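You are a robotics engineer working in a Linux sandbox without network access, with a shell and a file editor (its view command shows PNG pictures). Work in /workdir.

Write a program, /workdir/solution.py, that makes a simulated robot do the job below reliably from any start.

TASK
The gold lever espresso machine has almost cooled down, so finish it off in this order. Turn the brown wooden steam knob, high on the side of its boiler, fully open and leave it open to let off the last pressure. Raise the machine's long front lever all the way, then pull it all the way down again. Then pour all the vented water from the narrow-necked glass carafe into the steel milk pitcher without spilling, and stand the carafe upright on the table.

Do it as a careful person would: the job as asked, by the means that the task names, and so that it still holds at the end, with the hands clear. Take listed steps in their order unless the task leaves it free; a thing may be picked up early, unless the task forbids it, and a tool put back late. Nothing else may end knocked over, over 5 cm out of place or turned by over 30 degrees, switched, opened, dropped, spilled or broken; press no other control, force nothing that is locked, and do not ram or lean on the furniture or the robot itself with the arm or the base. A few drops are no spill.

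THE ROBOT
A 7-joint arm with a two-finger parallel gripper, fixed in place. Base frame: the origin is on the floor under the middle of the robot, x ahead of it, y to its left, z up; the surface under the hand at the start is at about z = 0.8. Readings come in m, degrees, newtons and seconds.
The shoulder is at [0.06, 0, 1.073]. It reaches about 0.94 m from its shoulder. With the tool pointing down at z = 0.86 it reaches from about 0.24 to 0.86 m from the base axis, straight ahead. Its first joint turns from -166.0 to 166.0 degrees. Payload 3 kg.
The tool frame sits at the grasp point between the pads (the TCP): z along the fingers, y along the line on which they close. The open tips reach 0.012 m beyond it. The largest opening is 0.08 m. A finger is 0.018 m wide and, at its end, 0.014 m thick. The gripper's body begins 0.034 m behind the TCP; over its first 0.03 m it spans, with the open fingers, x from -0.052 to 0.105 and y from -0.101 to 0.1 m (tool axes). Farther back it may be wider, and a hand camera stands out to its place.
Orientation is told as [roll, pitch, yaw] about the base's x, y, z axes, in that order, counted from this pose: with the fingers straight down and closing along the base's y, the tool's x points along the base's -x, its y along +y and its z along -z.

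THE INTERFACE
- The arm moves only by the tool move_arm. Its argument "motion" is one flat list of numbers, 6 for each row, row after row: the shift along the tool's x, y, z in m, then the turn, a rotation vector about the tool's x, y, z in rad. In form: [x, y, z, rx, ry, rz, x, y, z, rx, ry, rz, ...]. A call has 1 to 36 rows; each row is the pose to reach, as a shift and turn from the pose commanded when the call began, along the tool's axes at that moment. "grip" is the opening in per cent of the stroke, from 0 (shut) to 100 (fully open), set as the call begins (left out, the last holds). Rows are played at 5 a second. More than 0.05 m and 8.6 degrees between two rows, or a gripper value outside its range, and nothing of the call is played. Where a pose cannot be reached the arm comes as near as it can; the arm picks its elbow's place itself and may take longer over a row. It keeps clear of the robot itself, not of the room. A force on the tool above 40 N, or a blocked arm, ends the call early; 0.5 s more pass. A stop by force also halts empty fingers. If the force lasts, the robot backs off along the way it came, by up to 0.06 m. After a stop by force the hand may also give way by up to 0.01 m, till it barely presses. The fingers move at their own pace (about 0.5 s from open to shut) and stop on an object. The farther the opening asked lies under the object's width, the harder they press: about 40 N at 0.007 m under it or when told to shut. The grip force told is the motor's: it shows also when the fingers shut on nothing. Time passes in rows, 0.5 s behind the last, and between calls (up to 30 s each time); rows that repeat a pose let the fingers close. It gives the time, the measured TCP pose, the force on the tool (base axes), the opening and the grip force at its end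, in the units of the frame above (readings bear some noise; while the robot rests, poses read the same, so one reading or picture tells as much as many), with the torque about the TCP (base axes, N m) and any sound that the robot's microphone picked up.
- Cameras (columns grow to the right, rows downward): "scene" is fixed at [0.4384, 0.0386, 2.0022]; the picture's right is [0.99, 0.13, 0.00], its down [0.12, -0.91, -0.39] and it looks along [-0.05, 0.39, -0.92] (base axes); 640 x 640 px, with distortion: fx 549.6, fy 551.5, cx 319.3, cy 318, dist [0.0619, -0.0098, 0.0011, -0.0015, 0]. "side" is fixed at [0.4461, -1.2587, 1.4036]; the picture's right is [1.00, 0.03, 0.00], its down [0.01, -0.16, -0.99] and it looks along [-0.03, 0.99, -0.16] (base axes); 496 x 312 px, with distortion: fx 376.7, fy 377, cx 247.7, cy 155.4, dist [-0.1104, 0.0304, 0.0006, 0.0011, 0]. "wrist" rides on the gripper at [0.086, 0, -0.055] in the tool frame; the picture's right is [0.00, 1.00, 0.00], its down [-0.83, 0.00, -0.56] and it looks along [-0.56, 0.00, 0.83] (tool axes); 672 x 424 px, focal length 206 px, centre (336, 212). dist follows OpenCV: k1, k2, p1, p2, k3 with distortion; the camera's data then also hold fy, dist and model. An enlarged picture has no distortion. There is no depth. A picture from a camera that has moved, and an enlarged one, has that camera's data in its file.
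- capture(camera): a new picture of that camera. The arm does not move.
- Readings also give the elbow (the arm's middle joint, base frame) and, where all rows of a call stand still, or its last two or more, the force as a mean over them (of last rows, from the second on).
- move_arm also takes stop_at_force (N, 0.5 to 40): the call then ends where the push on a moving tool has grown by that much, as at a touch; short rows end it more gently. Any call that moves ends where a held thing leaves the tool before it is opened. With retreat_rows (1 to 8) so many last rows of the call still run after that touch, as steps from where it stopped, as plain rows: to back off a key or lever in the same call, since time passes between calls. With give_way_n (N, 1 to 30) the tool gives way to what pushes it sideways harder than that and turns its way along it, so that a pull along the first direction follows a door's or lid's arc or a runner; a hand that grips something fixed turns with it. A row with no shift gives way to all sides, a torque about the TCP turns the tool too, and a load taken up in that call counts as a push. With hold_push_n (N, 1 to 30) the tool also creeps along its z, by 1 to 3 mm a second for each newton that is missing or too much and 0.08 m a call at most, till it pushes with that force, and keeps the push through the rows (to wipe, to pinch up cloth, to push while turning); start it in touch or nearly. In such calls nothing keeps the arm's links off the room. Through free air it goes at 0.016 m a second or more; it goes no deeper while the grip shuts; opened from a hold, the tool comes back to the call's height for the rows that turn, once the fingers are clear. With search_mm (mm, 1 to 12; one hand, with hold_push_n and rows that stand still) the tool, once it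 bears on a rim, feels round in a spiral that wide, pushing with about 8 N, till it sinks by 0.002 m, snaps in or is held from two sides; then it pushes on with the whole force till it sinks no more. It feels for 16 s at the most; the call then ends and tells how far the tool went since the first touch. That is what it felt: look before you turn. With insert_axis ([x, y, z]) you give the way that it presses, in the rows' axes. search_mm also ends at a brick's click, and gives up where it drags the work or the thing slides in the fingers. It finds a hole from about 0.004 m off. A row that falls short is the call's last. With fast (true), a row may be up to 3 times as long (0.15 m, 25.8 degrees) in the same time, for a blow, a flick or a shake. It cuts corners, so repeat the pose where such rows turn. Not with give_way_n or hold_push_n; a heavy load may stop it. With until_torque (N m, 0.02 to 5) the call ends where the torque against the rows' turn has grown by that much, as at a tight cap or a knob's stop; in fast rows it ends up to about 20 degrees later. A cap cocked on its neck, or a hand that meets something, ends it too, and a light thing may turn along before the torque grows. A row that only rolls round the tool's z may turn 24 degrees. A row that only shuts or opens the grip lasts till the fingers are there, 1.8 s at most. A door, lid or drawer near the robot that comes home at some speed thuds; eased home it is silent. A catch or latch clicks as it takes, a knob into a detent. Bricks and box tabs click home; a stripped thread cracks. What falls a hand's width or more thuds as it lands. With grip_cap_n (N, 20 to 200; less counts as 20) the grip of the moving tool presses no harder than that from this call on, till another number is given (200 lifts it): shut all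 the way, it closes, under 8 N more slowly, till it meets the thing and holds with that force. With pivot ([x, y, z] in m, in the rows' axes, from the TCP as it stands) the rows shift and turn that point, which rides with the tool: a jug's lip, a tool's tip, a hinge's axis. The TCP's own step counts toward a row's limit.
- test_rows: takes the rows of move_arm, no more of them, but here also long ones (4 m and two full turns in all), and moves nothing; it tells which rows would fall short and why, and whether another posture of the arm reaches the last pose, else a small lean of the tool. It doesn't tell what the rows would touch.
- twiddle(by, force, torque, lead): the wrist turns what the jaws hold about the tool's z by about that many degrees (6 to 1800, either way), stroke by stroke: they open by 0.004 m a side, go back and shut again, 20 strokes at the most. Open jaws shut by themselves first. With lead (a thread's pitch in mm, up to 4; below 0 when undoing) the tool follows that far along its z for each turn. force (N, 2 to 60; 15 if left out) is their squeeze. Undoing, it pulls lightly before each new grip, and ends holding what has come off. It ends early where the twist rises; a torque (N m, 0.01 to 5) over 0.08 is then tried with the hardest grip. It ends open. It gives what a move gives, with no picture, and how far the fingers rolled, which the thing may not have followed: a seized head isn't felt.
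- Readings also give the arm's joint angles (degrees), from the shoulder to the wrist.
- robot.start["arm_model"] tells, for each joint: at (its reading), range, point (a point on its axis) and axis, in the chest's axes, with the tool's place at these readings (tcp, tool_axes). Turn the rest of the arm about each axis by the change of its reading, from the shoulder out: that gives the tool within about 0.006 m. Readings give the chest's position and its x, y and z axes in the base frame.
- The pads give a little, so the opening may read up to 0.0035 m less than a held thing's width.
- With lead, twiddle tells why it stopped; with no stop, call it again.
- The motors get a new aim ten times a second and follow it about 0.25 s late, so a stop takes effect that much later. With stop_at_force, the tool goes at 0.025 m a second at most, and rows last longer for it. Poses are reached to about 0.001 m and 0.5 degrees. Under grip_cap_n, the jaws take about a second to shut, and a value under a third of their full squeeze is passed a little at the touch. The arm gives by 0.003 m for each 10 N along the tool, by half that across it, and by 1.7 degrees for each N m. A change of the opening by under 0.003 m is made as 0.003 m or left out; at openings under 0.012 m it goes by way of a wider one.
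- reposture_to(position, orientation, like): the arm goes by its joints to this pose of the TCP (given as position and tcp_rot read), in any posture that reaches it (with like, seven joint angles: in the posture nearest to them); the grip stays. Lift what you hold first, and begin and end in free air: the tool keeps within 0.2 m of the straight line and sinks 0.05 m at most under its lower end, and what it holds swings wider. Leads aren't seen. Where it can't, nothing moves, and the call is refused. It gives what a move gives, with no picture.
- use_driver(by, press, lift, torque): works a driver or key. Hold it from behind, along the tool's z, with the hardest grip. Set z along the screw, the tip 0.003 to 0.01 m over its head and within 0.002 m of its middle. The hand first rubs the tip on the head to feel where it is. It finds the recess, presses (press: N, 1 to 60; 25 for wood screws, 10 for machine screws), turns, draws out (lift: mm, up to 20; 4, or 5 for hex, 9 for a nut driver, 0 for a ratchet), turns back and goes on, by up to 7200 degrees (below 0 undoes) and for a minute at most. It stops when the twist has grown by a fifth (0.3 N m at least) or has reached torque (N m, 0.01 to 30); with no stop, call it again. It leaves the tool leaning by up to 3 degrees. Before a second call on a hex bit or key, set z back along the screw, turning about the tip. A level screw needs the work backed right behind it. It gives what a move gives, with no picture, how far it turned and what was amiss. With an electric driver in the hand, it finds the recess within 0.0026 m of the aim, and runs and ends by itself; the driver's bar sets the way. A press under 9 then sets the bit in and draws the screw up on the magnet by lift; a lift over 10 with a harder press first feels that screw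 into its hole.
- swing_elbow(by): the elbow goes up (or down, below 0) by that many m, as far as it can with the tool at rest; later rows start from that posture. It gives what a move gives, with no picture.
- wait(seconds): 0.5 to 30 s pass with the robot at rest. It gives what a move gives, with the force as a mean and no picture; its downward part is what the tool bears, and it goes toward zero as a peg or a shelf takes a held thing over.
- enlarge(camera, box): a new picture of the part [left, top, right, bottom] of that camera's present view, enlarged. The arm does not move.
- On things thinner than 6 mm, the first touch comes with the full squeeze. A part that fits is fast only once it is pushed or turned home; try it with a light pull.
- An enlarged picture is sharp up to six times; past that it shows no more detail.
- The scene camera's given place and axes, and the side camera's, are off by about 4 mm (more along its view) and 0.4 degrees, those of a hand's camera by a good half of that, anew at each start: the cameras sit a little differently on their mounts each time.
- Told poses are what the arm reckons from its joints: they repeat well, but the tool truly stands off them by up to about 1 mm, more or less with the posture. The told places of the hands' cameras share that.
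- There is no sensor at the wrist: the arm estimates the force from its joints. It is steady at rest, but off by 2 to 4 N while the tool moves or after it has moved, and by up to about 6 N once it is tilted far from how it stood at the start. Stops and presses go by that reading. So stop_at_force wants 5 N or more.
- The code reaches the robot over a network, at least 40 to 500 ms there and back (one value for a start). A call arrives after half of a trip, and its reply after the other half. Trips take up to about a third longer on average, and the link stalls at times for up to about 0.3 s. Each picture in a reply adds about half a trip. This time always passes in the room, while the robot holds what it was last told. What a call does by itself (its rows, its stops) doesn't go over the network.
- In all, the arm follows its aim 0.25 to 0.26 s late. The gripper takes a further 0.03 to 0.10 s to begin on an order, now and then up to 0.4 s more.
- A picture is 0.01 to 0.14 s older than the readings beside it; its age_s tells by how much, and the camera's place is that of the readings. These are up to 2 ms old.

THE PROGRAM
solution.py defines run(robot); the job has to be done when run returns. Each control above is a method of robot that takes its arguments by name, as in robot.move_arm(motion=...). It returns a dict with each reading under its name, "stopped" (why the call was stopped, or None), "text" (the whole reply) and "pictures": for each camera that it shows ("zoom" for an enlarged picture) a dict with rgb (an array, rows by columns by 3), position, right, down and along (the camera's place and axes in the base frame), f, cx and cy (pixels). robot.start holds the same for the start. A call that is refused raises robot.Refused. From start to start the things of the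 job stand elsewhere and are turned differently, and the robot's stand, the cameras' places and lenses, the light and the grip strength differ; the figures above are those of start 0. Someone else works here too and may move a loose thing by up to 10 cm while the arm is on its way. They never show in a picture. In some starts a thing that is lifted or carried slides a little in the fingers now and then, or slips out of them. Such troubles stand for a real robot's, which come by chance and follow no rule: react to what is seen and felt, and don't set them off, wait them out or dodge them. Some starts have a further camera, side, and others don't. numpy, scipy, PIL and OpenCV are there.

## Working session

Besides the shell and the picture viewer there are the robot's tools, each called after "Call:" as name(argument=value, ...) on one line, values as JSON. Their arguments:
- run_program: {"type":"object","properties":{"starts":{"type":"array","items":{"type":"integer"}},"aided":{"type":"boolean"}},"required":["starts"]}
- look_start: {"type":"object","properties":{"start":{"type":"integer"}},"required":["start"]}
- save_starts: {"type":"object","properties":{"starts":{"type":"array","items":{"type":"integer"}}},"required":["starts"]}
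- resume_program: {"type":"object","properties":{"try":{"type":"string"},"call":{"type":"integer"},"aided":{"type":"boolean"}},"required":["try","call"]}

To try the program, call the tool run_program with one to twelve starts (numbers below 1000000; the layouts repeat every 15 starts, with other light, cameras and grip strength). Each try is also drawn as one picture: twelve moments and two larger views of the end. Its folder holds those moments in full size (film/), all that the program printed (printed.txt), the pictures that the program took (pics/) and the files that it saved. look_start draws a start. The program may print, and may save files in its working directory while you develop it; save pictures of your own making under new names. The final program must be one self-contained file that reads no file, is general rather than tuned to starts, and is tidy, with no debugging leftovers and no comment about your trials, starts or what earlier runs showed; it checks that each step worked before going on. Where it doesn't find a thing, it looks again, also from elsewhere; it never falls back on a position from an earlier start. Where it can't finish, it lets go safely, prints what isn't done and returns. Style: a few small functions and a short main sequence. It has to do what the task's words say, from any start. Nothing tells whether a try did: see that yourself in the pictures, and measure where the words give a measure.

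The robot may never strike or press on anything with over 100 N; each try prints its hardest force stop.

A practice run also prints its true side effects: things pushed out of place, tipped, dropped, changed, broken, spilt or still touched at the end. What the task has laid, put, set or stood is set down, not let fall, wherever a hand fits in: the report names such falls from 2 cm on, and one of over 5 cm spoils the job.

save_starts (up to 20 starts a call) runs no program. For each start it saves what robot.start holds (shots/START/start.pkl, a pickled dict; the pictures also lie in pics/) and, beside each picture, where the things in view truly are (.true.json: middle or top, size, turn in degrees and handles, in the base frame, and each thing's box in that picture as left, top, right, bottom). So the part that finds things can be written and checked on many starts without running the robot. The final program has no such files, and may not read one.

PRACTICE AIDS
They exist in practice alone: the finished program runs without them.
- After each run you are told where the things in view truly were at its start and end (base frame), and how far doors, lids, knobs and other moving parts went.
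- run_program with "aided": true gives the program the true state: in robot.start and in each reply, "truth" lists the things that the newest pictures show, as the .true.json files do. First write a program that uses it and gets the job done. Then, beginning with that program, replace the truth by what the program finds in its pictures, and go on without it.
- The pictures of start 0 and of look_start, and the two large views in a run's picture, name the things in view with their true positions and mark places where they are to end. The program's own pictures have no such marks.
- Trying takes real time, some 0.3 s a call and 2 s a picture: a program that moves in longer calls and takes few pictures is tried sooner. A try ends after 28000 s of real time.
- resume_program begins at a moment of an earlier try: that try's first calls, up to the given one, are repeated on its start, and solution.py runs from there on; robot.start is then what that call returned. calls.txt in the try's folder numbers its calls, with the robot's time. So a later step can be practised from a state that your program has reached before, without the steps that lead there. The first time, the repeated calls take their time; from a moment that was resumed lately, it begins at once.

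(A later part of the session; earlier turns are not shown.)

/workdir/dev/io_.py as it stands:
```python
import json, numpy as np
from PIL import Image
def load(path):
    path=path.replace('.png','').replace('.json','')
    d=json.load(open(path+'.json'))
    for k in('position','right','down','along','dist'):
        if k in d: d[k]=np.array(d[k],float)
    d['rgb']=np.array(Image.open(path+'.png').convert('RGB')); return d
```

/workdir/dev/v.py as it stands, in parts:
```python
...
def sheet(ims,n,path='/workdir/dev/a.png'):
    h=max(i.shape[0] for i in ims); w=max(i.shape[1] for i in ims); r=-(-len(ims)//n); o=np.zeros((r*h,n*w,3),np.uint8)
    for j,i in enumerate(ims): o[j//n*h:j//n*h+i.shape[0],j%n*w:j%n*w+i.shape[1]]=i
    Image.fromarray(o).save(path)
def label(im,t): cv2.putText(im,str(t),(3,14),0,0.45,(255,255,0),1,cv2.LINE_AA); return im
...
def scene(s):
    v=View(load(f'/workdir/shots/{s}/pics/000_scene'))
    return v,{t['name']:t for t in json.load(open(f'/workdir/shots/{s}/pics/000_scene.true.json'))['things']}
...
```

```bash
cd /workdir && cat src/c_vision.py src/d_task.py
```

```text
# ---------------------------------------------------------------- pictures

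class View:
    """A picture with its camera and a map of its edges' directions."""

    def __init__(self, picture, mount=np.zeros(3)):
        self.picture, self.rgb, self.maps = picture, picture["rgb"], {}
        self.axes = Rotation.from_matrix(np.transpose([picture[key] for key in ("right", "down", "along")])).as_matrix()
        self.eye = picture["position"] + mount

    def pixels(self, points):
        """Where points of the base frame show, as column + 1j * row."""
        x, y, z = np.moveaxis((points - self.eye) @ self.axes, -1, 0)
        flat = (x + 1j * y) / np.maximum(z, 1e-3)
        if "dist" in self.picture:
            k1, k2, p1, p2, _ = self.picture["dist"]
            square, skew = np.minimum(np.abs(flat) ** 2, 2), p2 + 1j * p1
            flat = flat * (1 + k1 * square + k2 * square ** 2 + 2 * (flat * skew.conjugate()).real) + skew * square
        column = self.picture["cx"] - 0.5 + self.picture["f"] * flat.real
        return column + 1j * (self.picture["cy"] - 0.5 + self.picture.get("fy", self.picture["f"]) * flat.imag)

    def scale(self, point):
        """Pixels for each metre at a point."""
        return self.picture["f"] / max(0.02, (point - self.eye) @ self.axes[:, 2])

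    def edges(self, blur):
        """For each pixel, its edge's doubled direction as a vector of length 0 (no edge) to 1."""
        if not self.maps:
            image = cv2.GaussianBlur(np.sqrt(self.rgb.astype(np.float32) + 8), (0, 0), 0.8)
            across, down = (cv2.Sobel(image, -1, *order, scale=1 / 8) for order in ((1, 0), (0, 1)))
            energy = (across ** 2 + down ** 2).sum(-1)
            doubled = np.stack([(down ** 2 - across ** 2).sum(-1), -2 * (across * down).sum(-1)], -1)
            self.maps[0] = doubled / (energy + max(0.02, 12 * np.median(energy)))[..., None]
        level = round(2 * np.log2(np.clip(blur, 0.7, 23)))
        if level not in self.maps:
            self.maps[level] = cv2.GaussianBlur(self.maps[0], (0, 0), 2 ** (level / 2))
        return self.maps[level]

    def match(self, frames, outline, blur):
        """For each frame, how well an outline given in it lies on the edges (0 to 1), within blur pixels."""
        start, end = (self.pixels(carried(frames, outline[:, i])) for i in (0, 1))
        found, way = sample(self.edges(blur), (start + end) / 2), end - start + 1e-9
        return ((found[..., 0] + 1j * found[..., 1]) * way.conj() / way).real.mean(-1)


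def sample(image, pixels):
    """An image's values at pixels; zero outside it."""
    flat = np.resize(pixels.astype(np.complex64).ravel(), (pixels.size // 1024 + 1, 1024))
    values = cv2.remap(image, flat.view(np.float32).reshape(-1, 1024, 2), None, cv2.INTER_LINEAR)
    return values.reshape((-1,) + image.shape[2:])[:pixels.size].reshape(pixels.shape + image.shape[2:])


def fit(views, shape, guess, spread, blur):
    """The frame near guess in which a shape lies best on the views' edges, and how well it does.

    spread tells how far the guess may be off, along and about its own axes; blur is the first tolerance in m.
    """
    def frames(moves):
        moves = moves * spread
        return guess @ pose(moves[:, :3], Rotation.from_rotvec(moves[:, 3:], degrees=True).as_matrix())

    outlines = [shape(carried(np.linalg.inv(guess), view.eye)) for view in views]
    scales = [view.scale(carried(guess, outline.mean((0, 1)))) for view, outline in zip(views, outlines)]
    random, best, cover = np.random.default_rng(0), np.zeros(6), np.diag(np.sign(spread))
    for step in range(14):
        moves = np.vstack([best, random.multivariate_normal(best, cover, 160 if step else 640)])
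        scores = np.mean([view.match(frames(moves), outline, blur * scale * 0.75 ** step)
                          for view, outline, scale in zip(views, outlines, scales)], 0)
        order = np.argsort(-scores * (1 - 0.002 * (moves ** 2).sum(1)))[:20]
        best = moves[order[0]]
        cover = 0.15 * cover + 0.85 * (moves[order] - best).T @ (moves[order] - best) / len(order)
    return frames(best[None])[0], scores[order[0]]


# ---------------------------------------------------------------- shapes
# A shape gives, for a camera's place in its frame, its outline as short pieces (pairs of points).

def pieces(corners, step):
    corners = np.asarray(corners, float)
    points = np.vstack([np.linspace(a, b, int(np.ceil(np.linalg.norm(b - a) / step)) + 1)[:-1]
                        for a, b in zip(corners, corners[1:])] + [corners[-1]])
    return np.stack([points[:-1], points[1:]], 1)


def ring(radius, height, count=40):
    angles = np.linspace(0, 2 * np.pi, count + 1)
    return pieces(np.column_stack([radius * np.cos(angles), radius * np.sin(angles), np.full(count + 1, height)]), 1)


def rod(start, end, radii, eye, step):
    """Both sides of a round rod."""
    ends = np.array([start, end], float)
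    aside = np.outer(radii, unit(np.cross(ends[1] - ends[0], eye - ends[0])))
    return np.vstack([pieces(ends + aside, step), pieces(ends - aside, step)])


def finger_shape(_):
    """The open fingers and the palm's edge, in the tool frame."""
    edges = [[(8.8, 39.8, 8.7), (8.8, 54.5, 9.3), (8.8, 54.7, -5.6), (9.8, 66.2, -22.7), (10.5, 65.3, -33.9)],
             [(8.8, 49.5, 9.3), (8.8, 49.1, -6.1), (-8.8, 49.1, -5.6), (-9.5, 56.3, -21.3)],
             [(8.8, 39.9, -6.1), (8.8, 49.1, -6.1), (9.8, 58, -22.7)], [(18, 0, -35.9), (18, 30, -35.9)]]
    finger = np.vstack([pieces(corners, 3) for corners in edges]) / 1000
    return np.vstack([finger, finger * (1, -1, 1)])


def mouth_shape(_):
    """The carafe's rim, which shows as a dark band."""
    return np.vstack([ring(0.0372, CARAFE_TOP - 0.001), ring(0.0345, CARAFE_TOP - 0.001)])


def handle_shape(eye):
    """The lever's rod and wooden handle, seen from its pivot, with the lever along -x."""
    return np.vstack([rod((-0.11, 0, 0), (-0.214, 0, 0), (0.0055, 0.0055), eye, 0.01),
                      rod((-0.216, 0, 0), (-0.312, 0, 0), (0.0098, 0.0145), eye, 0.006)])


def machine_shape(eye):
    lever = pose(LEVER_PIVOT) @ turn(Y, -LEVER_DROOP)
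    grate = [(-0.069, -0.09, 0.033), (-0.242, -0.09, 0.033), (-0.242, 0.09, 0.033), (-0.069, 0.09, 0.033), (-0.069, -0.09, 0.033)]
    foot = [(0.07, -0.1, 0.002), (-0.252, -0.1, 0.002), (-0.252, 0.1, 0.002), (-0.06, 0.1, 0.002)]
    return np.vstack([carried(lever, handle_shape(carried(np.linalg.inv(lever), eye)))[::2],
                      pieces(grate, 0.015), pieces(foot, 0.025), ring(0.058, 0.245, 24), ring(0.022, 0.3, 8),
                      rod((0, 0, 0.06), (0, 0, 0.23), (0.054, 0.054), eye, 0.025),
                      rod((0, -0.06, 0.228), (0, -0.1, 0.228), (0.008, 0.008), eye, 0.01)])


def knob_shape(_):
    """The edges of the knob's two faces, with their six lobes."""
    angles = np.linspace(0, 2 * np.pi, 73)
    radius = 0.02 + 0.002 * np.cos(6 * angles)
    return np.vstack([pieces(np.column_stack([radius * np.cos(angles), 0 * angles + y, radius * np.sin(angles)]), 1)
                      for y in (-0.009, 0.009)])

# ---------------------------------------------------------------- the knob

def knob_hold(knob, pitch):
    """The pose that pinches the knob's rim from above its front, camera outward, clear of the steam wand."""
    return knob @ pose(-0.004 * Y) @ turn(Y, pitch) @ turn(Z, 12) @ facing(X, -Y) @ pose(-0.006 * Z)


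def steepest_pitch(arm, knob):
    """The steepest pitch at which the knob can be held without stretching the arm fully."""
    upper, lower = np.linalg.norm(arm.points[[1, 4]] - arm.points[3], axis=1)
    for pitch in range(60, 44, -1):
        shoulder = carried(np.linalg.inv(knob_hold(knob, pitch)), arm.points[1])
        wrist = carried(np.linalg.inv(arm.tool), arm.points[4])
        if np.hypot(shoulder[2] - wrist[2], np.hypot(*shoulder[:2]) - np.hypot(*wrist[:2])) < upper + lower - 0.007:
            return pitch
    return 44


def open_knob(arm, machine):
    knob = machine @ pose(KNOB)
    steep = steepest_pitch(arm, knob)
    way = [knob_hold(knob, steep) @ pose(-back * Z) for back in (0.2, 0.15, 0.1, 0.05, 0)]
    begin(arm, Room(machine, BODY_BULK + [LEVER_BULK]), [way + [knob_hold(knob, steep - 11)]])
    arm.go(way[1], grip=63)
    machine = see_machine(arm, machine)
    knob = machine @ pose(KNOB)
    arm.go(knob_hold(knob, steep) @ pose(-0.045 * Z))
    knob, angle = see_knob(arm, knob)
    stroke = [knob_hold(knob, pitch) for pitch in np.linspace(steep, min(40, steep - 9), 8)]
    arm.go(stroke[0], step=0.005, stop_at_force=8)
    knob, angle = see_knob(arm, knob)
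    turned, idle = 0, 0
    for _ in range(30):
        arm.play([stroke[0]] * 3 + stroke, grip=0)
        last = (arm.reading["width"], arm.reading["finger_force"], arm.reading["ft_force"], arm.reading["stopped"])
        arm.play([arm.aim] * 3 + line(arm.aim, stroke[0], angle=4), grip=63)
        before, angle = angle, see_knob(arm, knob)[1]
        step = (angle - before + 20) % 60 - 20
        turned += step
        print(round(turned), end=" ")
        if step < 2 or last[3]:
            print(last)
        if step < 2:
            break
    arm.go(way[1], step=0.02)
    return machine


# ---------------------------------------------------------------- the lever

def lever_hold(machine, angle):
    """The pose that holds the lever's handle when the lever is raised by angle."""
    handle = carried(machine @ pose(LEVER_PIVOT) @ turn(Y, angle - LEVER_DROOP), -LEVER_HOLD * X)
    pitch = 52 + 14 * angle / LEVER_TRAVEL
    return pose(handle, machine[:3, :3]) @ turn(Y, pitch) @ facing(X, -Z) @ pose(-0.0035 * Z)


def lever_angle(arm, machine):
    x, _, z = carried(np.linalg.inv(machine) @ arm.measured(), 0.0035 * Z) - LEVER_PIVOT
    return np.degrees(np.arctan2(z, -x)) + LEVER_DROOP


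def move_lever(arm, machine, start, end):
    way = np.sign(end - start)
    arm.play([lever_hold(machine, a) for a in np.linspace(start, end - 3 * way, 24)])
    for _ in range(4):
        stopped = arm.play(line(arm.aim, lever_hold(machine, end + 3 * way), 0.0013), stop_at_force=6)
        print("stop", round(lever_angle(arm, machine), 2), arm.reading["ft_force"], bool(stopped))
        if (end - lever_angle(arm, machine)) * way < 0.8:
            break
    return lever_angle(arm, machine)


def work_lever(arm, machine):
    way = [lever_hold(machine, 0) @ pose(-back * Z) for back in (0.16, 0.12, 0.08, 0.04)]
    arc = [lever_hold(machine, a) for a in np.linspace(0, LEVER_TRAVEL + 2, 9)]
    arm.go(pose(0.08 * Z) @ arm.aim, grip=80)
    begin(arm, Room(machine, BODY_BULK + KNOB_BULK), [way + arc])
    arm.go(way[2])
    machine = see_lever(arm, machine)
    arm.go(lever_hold(machine, 0), step=0.015)
    print("handle", arm.grip(0))
    top = move_lever(arm, machine, 0, LEVER_TRAVEL)
    arm.picture()
    move_lever(arm, machine, top, 0)
    arm.grip(80)
    arm.go(way[2], step=0.02)
    machine = see_lever(arm, machine)
    arm.go(way[0])
    return machine


# ---------------------------------------------------------------- the pour

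NECK_HOLD = pose(NECK * Z) @ facing(X, Z) @ pose(-0.002 * Z)


def load_of(hold):
    return np.column_stack([carried(np.linalg.inv(hold), CARAFE[:, :3]), CARAFE[:, 3]])


def pour_shape(side, hold, tilts):
    """Tool poses that tip the carafe toward one side of the hand, its lip low over a pitcher at the origin."""
    balls = np.vstack([HAND, load_of(hold)])
    lip = pose((-0.016, 0, 0)) @ turn(Y, tilts) @ pose((-CARAFE_RIM, 0, -CARAFE_TOP)) @ turn(Z, -side) @ hold
    centres = carried(lip, balls[:, :3])
    aside = np.maximum(0, np.linalg.norm(centres[..., :2], axis=-1) - PITCHER_WITH_HANDLE)
    room = (balls[:, 3] + LIP_GAP) ** 2 - aside ** 2
    needed = np.where(room > 0, np.sqrt(np.abs(room)) - centres[..., 2], 0).max(1)
    heights = np.maximum(np.maximum.accumulate(needed[::-1])[::-1], 0.018)
    heights = np.maximum(heights, np.interp(tilts, [0, LOOK_TILT, 80], [CARAFE_TOP + CARRY_HEIGHT - PITCHER_TOP, 0.11, 0]))
    return turn(Z, side) @ pose(np.outer(heights + PITCHER_TOP, Z)) @ lip, np.interp(90, tilts, heights)


def heading(tool):
    return np.degrees(np.arctan2(tool[..., 1, 2], tool[..., 0, 2]))


def glide(start, place, spin, count):
    """Level paths from start (poses) to place, turning about the vertical by spin."""
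    parts = np.linspace(0, 1, count)
    places = start[..., None, :3, 3] + parts[:, None] * (place - start[..., :3, 3])[..., None, :]
    axes = turn(Z, np.multiply.outer(spin, parts))[..., :3, :3] @ start[..., None, :3, :3]
    return pose(places, axes)


def best_pour(arm, room, joints, starts, base_cost, pitcher, hold):
    """From several lifted poses, the cheapest carry and pour: its cost, start's number, spin and side."""
    load, spins = load_of(hold), np.arange(-180, 181, 15)
    start, spin = (a.ravel() for a in np.meshgrid(np.arange(len(starts)), spins, indexing="ij"))
    frames = pose(pitcher) @ turn(Z, heading(starts[start]) + spin)
    above = frames @ pose(CARRY_HEIGHT * Z - 0.02 * X) @ hold
    cost, there = rehearse(arm, room, joints[start], glide(starts[start], above[:, :3, 3], spin, 14), load)
    cost += base_cost[start]
    good = np.argsort(cost)[:min(250, np.isfinite(cost).sum())]
    best = (np.inf, 0, 0, 0)
    for side in (-75, -62, -48, 48, 62, 75) if len(good) else ():
        shape, drop = pour_shape(side, hold, np.linspace(0, FULL_TILT, 11))
        total = cost[good] + 15 * drop + 2 * np.cos(np.radians(side)) + rehearse(arm, room, there[good], frames[good, None] @ shape, load)[0]
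        best = min(best, (total.min(), start[good[total.argmin()]], spin[good[total.argmin()]], side))
    return best


def way_in(hold):
    """The poses by which the hand comes down behind the carafe and then moves in to the hold."""
    behind = hold @ pose(-0.075 * Z)
    return [pose(up * Z) @ behind for up in (0.3, 0.225, 0.15, 0.075, 0)] + [hold @ pose(-0.035 * Z), hold]


def plan_hold(arm, room, carafe, pitcher):
    holds = pose(carafe) @ turn(Z, np.arange(0, 360, 15)) @ NECK_HOLD
    which, first, cost, last = entries(arm, room, np.array([way_in(hold) for hold in holds]), 40)
    order = [i for i in np.argsort(cost) if np.isfinite(cost[i])]
    keep = [i for n, i in enumerate(order)
            if not any(which[j] == which[i] and np.abs(last[j] - last[i]).max() < 0.7 for j in order[:n])][:50]
    if not keep:
        raise Trouble("the hand finds no clear way to the carafe")
    lifts = pose(np.outer(np.linspace(0.05, CARRY_HEIGHT, 3), Z)) @ holds[which[keep], None]
    lift_cost, lifted = rehearse(arm, room, last[keep], lifts)
    total, best, spin, side = best_pour(arm, room, lifted, lifts[:, -1], cost[keep] + lift_cost, pitcher, NECK_HOLD)
    print("plan", total, cost[keep[best]], heading(holds[which[keep[best]]]), spin, side, np.degrees(first[keep[best]]).round(), np.degrees(last[keep[best]]).round())
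    if not np.isfinite(total):
        raise Trouble("the arm finds no way to pour into the pitcher")
    return heading(holds[which[keep[best]]]), first[keep[best]]


def take_carafe(arm, room, carafe, pitcher):
    yaw, posture = plan_hold(arm, room, carafe, pitcher)
    arm.swing(posture)
    for stage in (0, 2, 4, 6):
        arm.go(way_in(pose(carafe) @ turn(Z, yaw) @ NECK_HOLD)[stage], step=0.03 if stage < 6 else 0.01, grip=100)
        carafe = see_carafe(arm, carafe)
    print("neck", arm.grip(0), arm.reading["finger_force"], np.degrees(arm.joints()).round())
    return pose(carafe) @ turn(Z, yaw)


def pour(arm, room, stand, pitcher):
    hold = see_hold(arm, NECK_HOLD)
    lifted = pose(CARRY_HEIGHT * Z) @ stand
    arm.go(lifted @ hold, step=0.015)
    hold = see_hold(arm, hold)
    cost, _, spin, side = best_pour(arm, room, arm.joints()[None], (lifted @ hold)[None], np.zeros(1), pitcher, hold)
    print("pour", cost, spin, side)
    facing_pitcher = pose(axes=stand[:3, :3]) @ turn(Z, spin)

    def tipped():
        return pose(pitcher) @ facing_pitcher @ pour_shape(side, hold, np.arange(FULL_TILT + 1))[0]

    carry = glide(lifted, (tipped()[0] @ np.linalg.inv(hold))[:3, 3], spin, 14)
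    arm.go(*(carry[1:] @ hold), step=0.025, angle=5)
    hold, tilt = see_hold(arm, hold), 0
    for goal in (LOOK_TILT, 58, 66, 74, 82, 90, 98, 108, FULL_TILT):
        arm.go(*tipped()[tilt:goal + 1:1 if tilt else 5], step=0.015, angle=5.5)
        hold, pitcher, tilt = see_hold(arm, hold), see_pitcher(arm, pitcher), goal
    arm.reading = arm.robot.wait(seconds=2)
    arm.go(*tipped()[::-5], angle=5.5)
    hold = see_hold(arm, hold)
    arm.go(*(carry[::-1] @ hold), step=0.03)
    hold = see_hold(arm, hold)
    arm.go(pose(0.015 * Z) @ stand @ hold, step=0.02)
    print(arm.play(line(arm.aim, pose(-0.008 * Z) @ stand @ hold, 0.001), stop_at_force=6), arm.measured()[2, 3] - (stand @ hold)[2, 3])
    see_hold(arm, hold)
    arm.grip(100)
    arm.go(*way_in(stand @ NECK_HOLD)[-2:1:-1], step=0.02)
    see_carafe(arm, stand[:3, 3])


def run(robot):
    arm = Arm(robot)
    machine = find_machine(arm)
    if not SKIP:
        machine = open_knob(arm, machine)
        machine = work_lever(arm, machine)
    room = Room(machine, BODY_BULK + KNOB_BULK + [LEVER_BULK])
    carafe, pitcher = survey(arm, room, machine)
    room.columns = [(pitcher, PITCHER_WITH_HANDLE, PITCHER_TOP)]
    stand = take_carafe(arm, room, carafe, pitcher)
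    pour(arm, room, stand, pitcher)
```

```bash
cd /workdir && cat dev/aided.py dev/v.py; ls dev runs
```

```text
import pickle, time, warnings
warnings.simplefilter('ignore')
SKIP = False
REACH, CELL = 1.1, 0.005
KNOWN = {}
def note(r):
    for t in r.get("truth", []):
        KNOWN[t["name"]] = t
def shot(arm, cam, tag, at=None, size=None, base=None):
    if at is None:
        r = arm.robot.capture(camera=cam); pic = r["pictures"][cam]
    else:
        d = at - base["position"]; z = d @ base["along"]; h = 0.5 * size * base["f"] / z
        u = base["cx"] + base["f"] * (d @ base["right"]) / z; v = base["cy"] + base["f"] * (d @ base["down"]) / z
        H, W = base["rgb"].shape[:2]
        box = [int(max(0, u - h)), int(max(0, v - h)), int(min(W, u + h)), int(min(H, v + h))]
        if box[2] - box[0] < 8 or box[3] - box[1] < 8: return None
        r = arm.robot.enlarge(camera=cam, box=box); pic = r["pictures"]["zoom"]
    note(r)
    LOG.append(dict(tag=tag, cam=cam, zoom=at is not None, pic=pic, tool=arm.measured(), truth=dict(KNOWN), width=arm.reading["width"]))
    return pic
LOG = []
def true_machine():
    k = KNOWN["steam knob"]; ey = -unit(k["axis"])
    return pose(np.array(k["centre"]) + 0.12 * ey - [0, 0, 0.228], np.column_stack([np.cross(ey, Z), ey, Z]))
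def true_foot(name):
    t = KNOWN[name]
    return np.array(t["centre"][:2] + [0.8]) + (0.018 * turn(Z, t["yaw"])[:3, 0] if name == "milk pitcher" else 0)
def find_machine(arm):
    note(arm.robot.start); m = true_machine()
    tool = arm.measured(); f, sc = fit([View(arm.robot.start["pictures"]["wrist"])], finger_shape, tool, [.003] * 3 + [0] * 3, 0.002)
    MOUNT.append(-carried(np.linalg.inv(tool), f[:3, 3]))
    shot(arm, "scene", "machine", carried(m, (-0.17, 0, 0.2)), 0.55, arm.robot.start["pictures"]["scene"])
    return m
def see_machine(arm, m):
    b = shot(arm, "wrist", "machine"); shot(arm, "wrist", "machine", carried(m, (-0.05, -0.03, 0.22)), 0.3, b); return true_machine()
def see_knob(arm, knob):
    shot(arm, "wrist", "knob", knob[:3, 3], 0.08, wrist_view(arm)); return knob, KNOWN["steam knob"]["now"]
def wrist_view(arm):
    c = arm.measured() @ pose(CAMERA_PLACE) @ facing(CAMERA_SIGHT, X)
    return dict(arm.robot.start["pictures"]["wrist"], position=c[:3, 3], right=c[:3, 1], down=-c[:3, 0], along=c[:3, 2])
def see_lever(arm, m):
    b = shot(arm, "wrist", "lever"); return m
def survey(arm, room, machine):
    az = np.degrees(np.arctan2(machine[1, 3], machine[0, 3]))
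    for d in (-10, -40):
        f = turn(Z, az + d); eye = carried(f, (0.48, 0, room.table + 0.55))
        begin(arm, room, [[looking(eye, carried(f, (0.7, 0, room.table)), -f[:3, 0])]])
        if d == -10: arm.grip(100)
        b = shot(arm, "wrist", "survey"); s = shot(arm, "scene", "survey")
        c, p = true_foot("glass carafe"), true_foot("milk pitcher")
        shot(arm, "wrist", "survey", c + 0.1 * Z, 0.2, b); shot(arm, "wrist", "survey", p + 0.07 * Z, 0.2, b)
    room.clutter = clutter_map(s, room.table, c)
    return c, p
def clutter_map(pic, table, carafe):
    g = np.arange(-REACH, REACH, CELL); P = np.stack(np.meshgrid(g, g), -1)
    mask = np.zeros(P.shape[:2], bool)
    for t in [t for l in LOG for t in l["truth"].values()] + ALL:
        if "centre" in t and "size" in t and t["name"] != "glass carafe" and t["size"][2] > 0.03:
            mask |= np.linalg.norm(P - t["centre"][:2], axis=-1) < max(t["size"][:2]) / 2
    return ndimage.distance_transform_edt(~mask) * CELL
ALL = []
def see_carafe(arm, c):
    shot(arm, "wrist", "carafe"); n = true_foot("glass carafe")
    if np.linalg.norm(n - c) > 0.003: print("CARAFE MOVED", c, n, arm.reading["position"])
    return n
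def see_pitcher(arm, p):
    n = true_foot("milk pitcher")
    if np.linalg.norm(n - p) > 0.003: print("PITCHER MOVED", p, n, arm.reading["position"])
    return n
def see_hold(arm, hold):
    pic = shot(arm, "wrist", "hold"); t = KNOWN["glass carafe"]
    tool = arm.measured(); v = View(pic, tool[:3, :3] @ MOUNT[0])
    f, sc = fit([v], lambda eye: carried(np.linalg.inv(hold), mouth_shape(eye)), tool, [.003, .0005, .002, 0, 6, 0], 0.002)
    new = hold @ np.linalg.inv(f) @ tool; c = tool @ np.linalg.inv(new)
    if np.linalg.norm(new - hold) > 0.06 or np.linalg.norm(new[:3, 3] - hold[:3, 3]) > 0.003 or sc < 0.5: print("  ", (1000 * carried(np.linalg.inv(tool), t["centre"])).round(0), t["tilt"], (1000 * carried(np.linalg.inv(new), 0.0705 * Z)).round(0), round(np.degrees(np.arccos(c[2, 2]))), round(sc, 2), arm.reading["width"])
    return new
MOUNT = []
_run = run
def run(robot):
    try:
        _run(robot)
    finally:
        for l in LOG: l["pic"] = dict(l["pic"], rgb=cv2.imencode(".png", l["pic"]["rgb"])[1])
        pickle.dump(LOG, open("log.pkl", "wb"))
import pickle, glob, sys, json, time
exec(open('/workdir/src/a_head.py').read()); exec(open('/workdir/src/b_arm.py').read()); exec(open('/workdir/src/c_vision.py').read())
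from PIL import Image
sys.path.insert(0,'/workdir/dev')
from io_ import load
np.set_printoptions(precision=4, suppress=True, linewidth=200)
def logs(run):
    L=pickle.load(open(f'/workdir/runs/{run}/log.pkl','rb'))
    for l in L: l['pic']['rgb']=cv2.imdecode(l['pic']['rgb'],1)
    return L
def tool_of(pic):
    v=View(pic); c=pose(v.eye,np.column_stack([-v.axes[:,1],v.axes[:,0],v.axes[:,2]]))
    return c@np.linalg.inv(pose(CAMERA_PLACE)@facing(CAMERA_SIGHT,X))
def draw(view,curves,k=2,box=None,col=(0,255,0),im=None,dots=True):
    if im is None: im=cv2.resize(view.rgb,None,fx=k,fy=k,interpolation=cv2.INTER_CUBIC)
    px=(view.pixels(np.asarray(curves))+0.5+0.5j)*k-0.5-0.5j
    for p in px.ravel():
        if np.isfinite(p) and abs(p)<1e4: cv2.circle(im,(int(round(p.real*8)),int(round(p.imag*8))),8,col,-1,cv2.LINE_AA,3)
    return im
def crop(im,view,P,size,k,out=400):
    c=(view.pixels(np.asarray(P,float))+0.5+0.5j)*k; h=size*view.scale(np.asarray(P,float))*k/2; s=out/(2*h)
    return cv2.warpAffine(im,np.array([[s,0,out/2-s*c.real],[0,s,out/2-s*c.imag]]),(out,out),flags=cv2.INTER_AREA if s<1 else cv2.INTER_LINEAR)
def sheet(ims,n,path='/workdir/dev/a.png'):
    h=max(i.shape[0] for i in ims); w=max(i.shape[1] for i in ims); r=-(-len(ims)//n); o=np.zeros((r*h,n*w,3),np.uint8)
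    for j,i in enumerate(ims): o[j//n*h:j//n*h+i.shape[0],j%n*w:j%n*w+i.shape[1]]=i
    Image.fromarray(o).save(path)
def label(im,t): cv2.putText(im,str(t),(3,14),0,0.45,(255,255,0),1,cv2.LINE_AA); return im
def true_machine(T):
    k = T["steam knob"]; ey = -unit(k["axis"])
    return pose(np.array(k["centre"]) + 0.12 * ey - [0, 0, 0.228], np.column_stack([np.cross(ey, Z), ey, Z]))
def mount_of(pic):
    tool=tool_of(pic); f,sc=fit([View(pic)],finger_shape,tool,[.003,.003,.003,0,0,0],0.002)
    return -carried(np.linalg.inv(tool),f[:3,3])
def views(run):
    L=logs(run); mo=mount_of(load(f'/workdir/runs/{run}/pics/000_wrist'))
    for l in L: l['view']=View(l['pic'],l['tool'][:3,:3]@mo if l['cam']=='wrist' else np.zeros(3))
    return L
def scene(s):
    v=View(load(f'/workdir/shots/{s}/pics/000_scene'))
    return v,{t['name']:t for t in json.load(open(f'/workdir/shots/{s}/pics/000_scene.true.json'))['things']}
def rectify(v,frame,x0,x1,y0,y1,res,grid=0.02):
    gx,gy=np.meshgrid(np.arange(x0,x1,res),np.arange(y1,y0,-res)); P=carried(frame,np.stack([gx,gy,0*gx],-1).reshape(-1,3)).reshape(gx.shape+(3,))
    return sample(v.rgb,v.pixels(P))
def ticks(im,x0,x1,y0,y1,res,grid=0.02):
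    im=np.ascontiguousarray(np.clip(im,0,255).astype(np.uint8))
    for x in np.arange(np.ceil(x0/grid)*grid,x1,grid):
        for y in np.arange(np.ceil(y0/grid)*grid,y1,grid): cv2.circle(im,(int(round((x-x0)/res)),int(round((y1-y)/res))),1,(0,255,255),-1)
        cv2.putText(im,'%d'%round(x*1000),(int((x-x0)/res)-10,12),0,0.35,(255,255,255))
    for y in np.arange(np.ceil(y0/grid)*grid,y1,grid): cv2.putText(im,'%d'%round(y*1000),(0,int((y1-y)/res)+4),0,0.35,(255,255,255))
    return im
def show(v,frame,outline,k=2,im=None,col=(0,255,0)):
    return draw(v,carried(frame,outline.mean(1)),k=k,im=im,col=col)
dev:
a.png
aided.py
b.png
common.py
e1.py
e2.py
e3.py
e4.py
e5.py
e6.py
e7.py
io_.py
kin.py
lib.py
m_scene_0.png
m_scene_12.png
m_scene_6.png
m_side_0.png
m_side_12.png
m_side_6.png
m_wrist_0.png
m_wrist_12.png
m_wrist_6.png
mont.py
p1.py
p10.py
p11.py
p12.py
p2.py
p3.py
p4.py
p5.py
p6.py
p7.py
p8.py
p9.py
rect.py
summ.py
t1.py
t2.py
t3.py
t4.py
t5.py
t6.py
t7.py
t8.py
v.py

runs:
002_start0
003_start6
004_start6
005_start0
006_start0
007_start0
008_start4
009_start0
009_start1
009_start2
010_start0
010_start2
011_start0
011_start2
015_start1
015_start2
015_start3
015_start4
015_start5
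016_start10
016_start11
016_start12
016_start13
016_start14
016_start15
016_start6
016_start7
016_start8
016_start9
017_start11
018_start11
```

```bash
cd /workdir && cat dev/io_.py && cat shots/20/pics/000_scene.true.json | python -c "
import json,sys
d=json.load(sys.stdin)
for t in d['things']: print(t)
print({k:v for k,v in d.items() if k!='things'})" && cat > dev/q.py <<'E'
exec(open('/workdir/dev/v.py').read())
ims=[label(scene(s)[0].rgb.copy(),s) for s in (16,17,18,19,20,21)]
sheet(ims,3)
E
python dev/q.py
```

```text
import json, numpy as np
from PIL import Image
def load(path):
    path=path.replace('.png','').replace('.json','')
    d=json.load(open(path+'.json'))
    for k in('position','right','down','along','dist'):
        if k in d: d[k]=np.array(d[k],float)
    d['rgb']=np.array(Image.open(path+'.png').convert('RGB')); return d
{'name': 'steam knob', 'centre': [0.707, 0.636, 1.028], 'handles': [[0.708, 0.635, 1.028]], 'moves': 'turns', 'axis': [0.71, -0.71, 0.0], 'pivot': [0.693, 0.651, 1.028], 'now': 0.0, 'shut_open': [0.0, 120.0], 'box': [475, 296, 496, 315]}
{'name': 'brew lever', 'centre': [0.408, 0.507, 1.048], 'handles': [[0.365, 0.464, 1.04]], 'moves': 'turns', 'axis': [-0.71, 0.71, 0.0], 'pivot': [0.558, 0.657, 1.078], 'now': -0.0, 'shut_open': [0.0, 62.0], 'box': [279, 252, 434, 324]}
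{'name': 'glass carafe', 'centre': [0.464, 0.106, 0.871], 'size': [0.083, 0.083, 0.141], 'yaw': 104.0, 'tilt': 0, 'foot_top_z': [0.8, 0.941], 'box': [251, 482, 293, 522]}
{'name': 'milk pitcher', 'centre': [0.719, 0.535, 0.847], 'size': [0.113, 0.077, 0.095], 'yaw': -164.0, 'tilt': 0, 'foot_top_z': [0.8, 0.895], 'box': [426, 352, 481, 393]}
{'name': 'wooden table', 'top': [0.883, 0.105, 0.8], 'size': [1.76, 0.838], 'yaw': -45.0}
{'time_s': 0.0}
```

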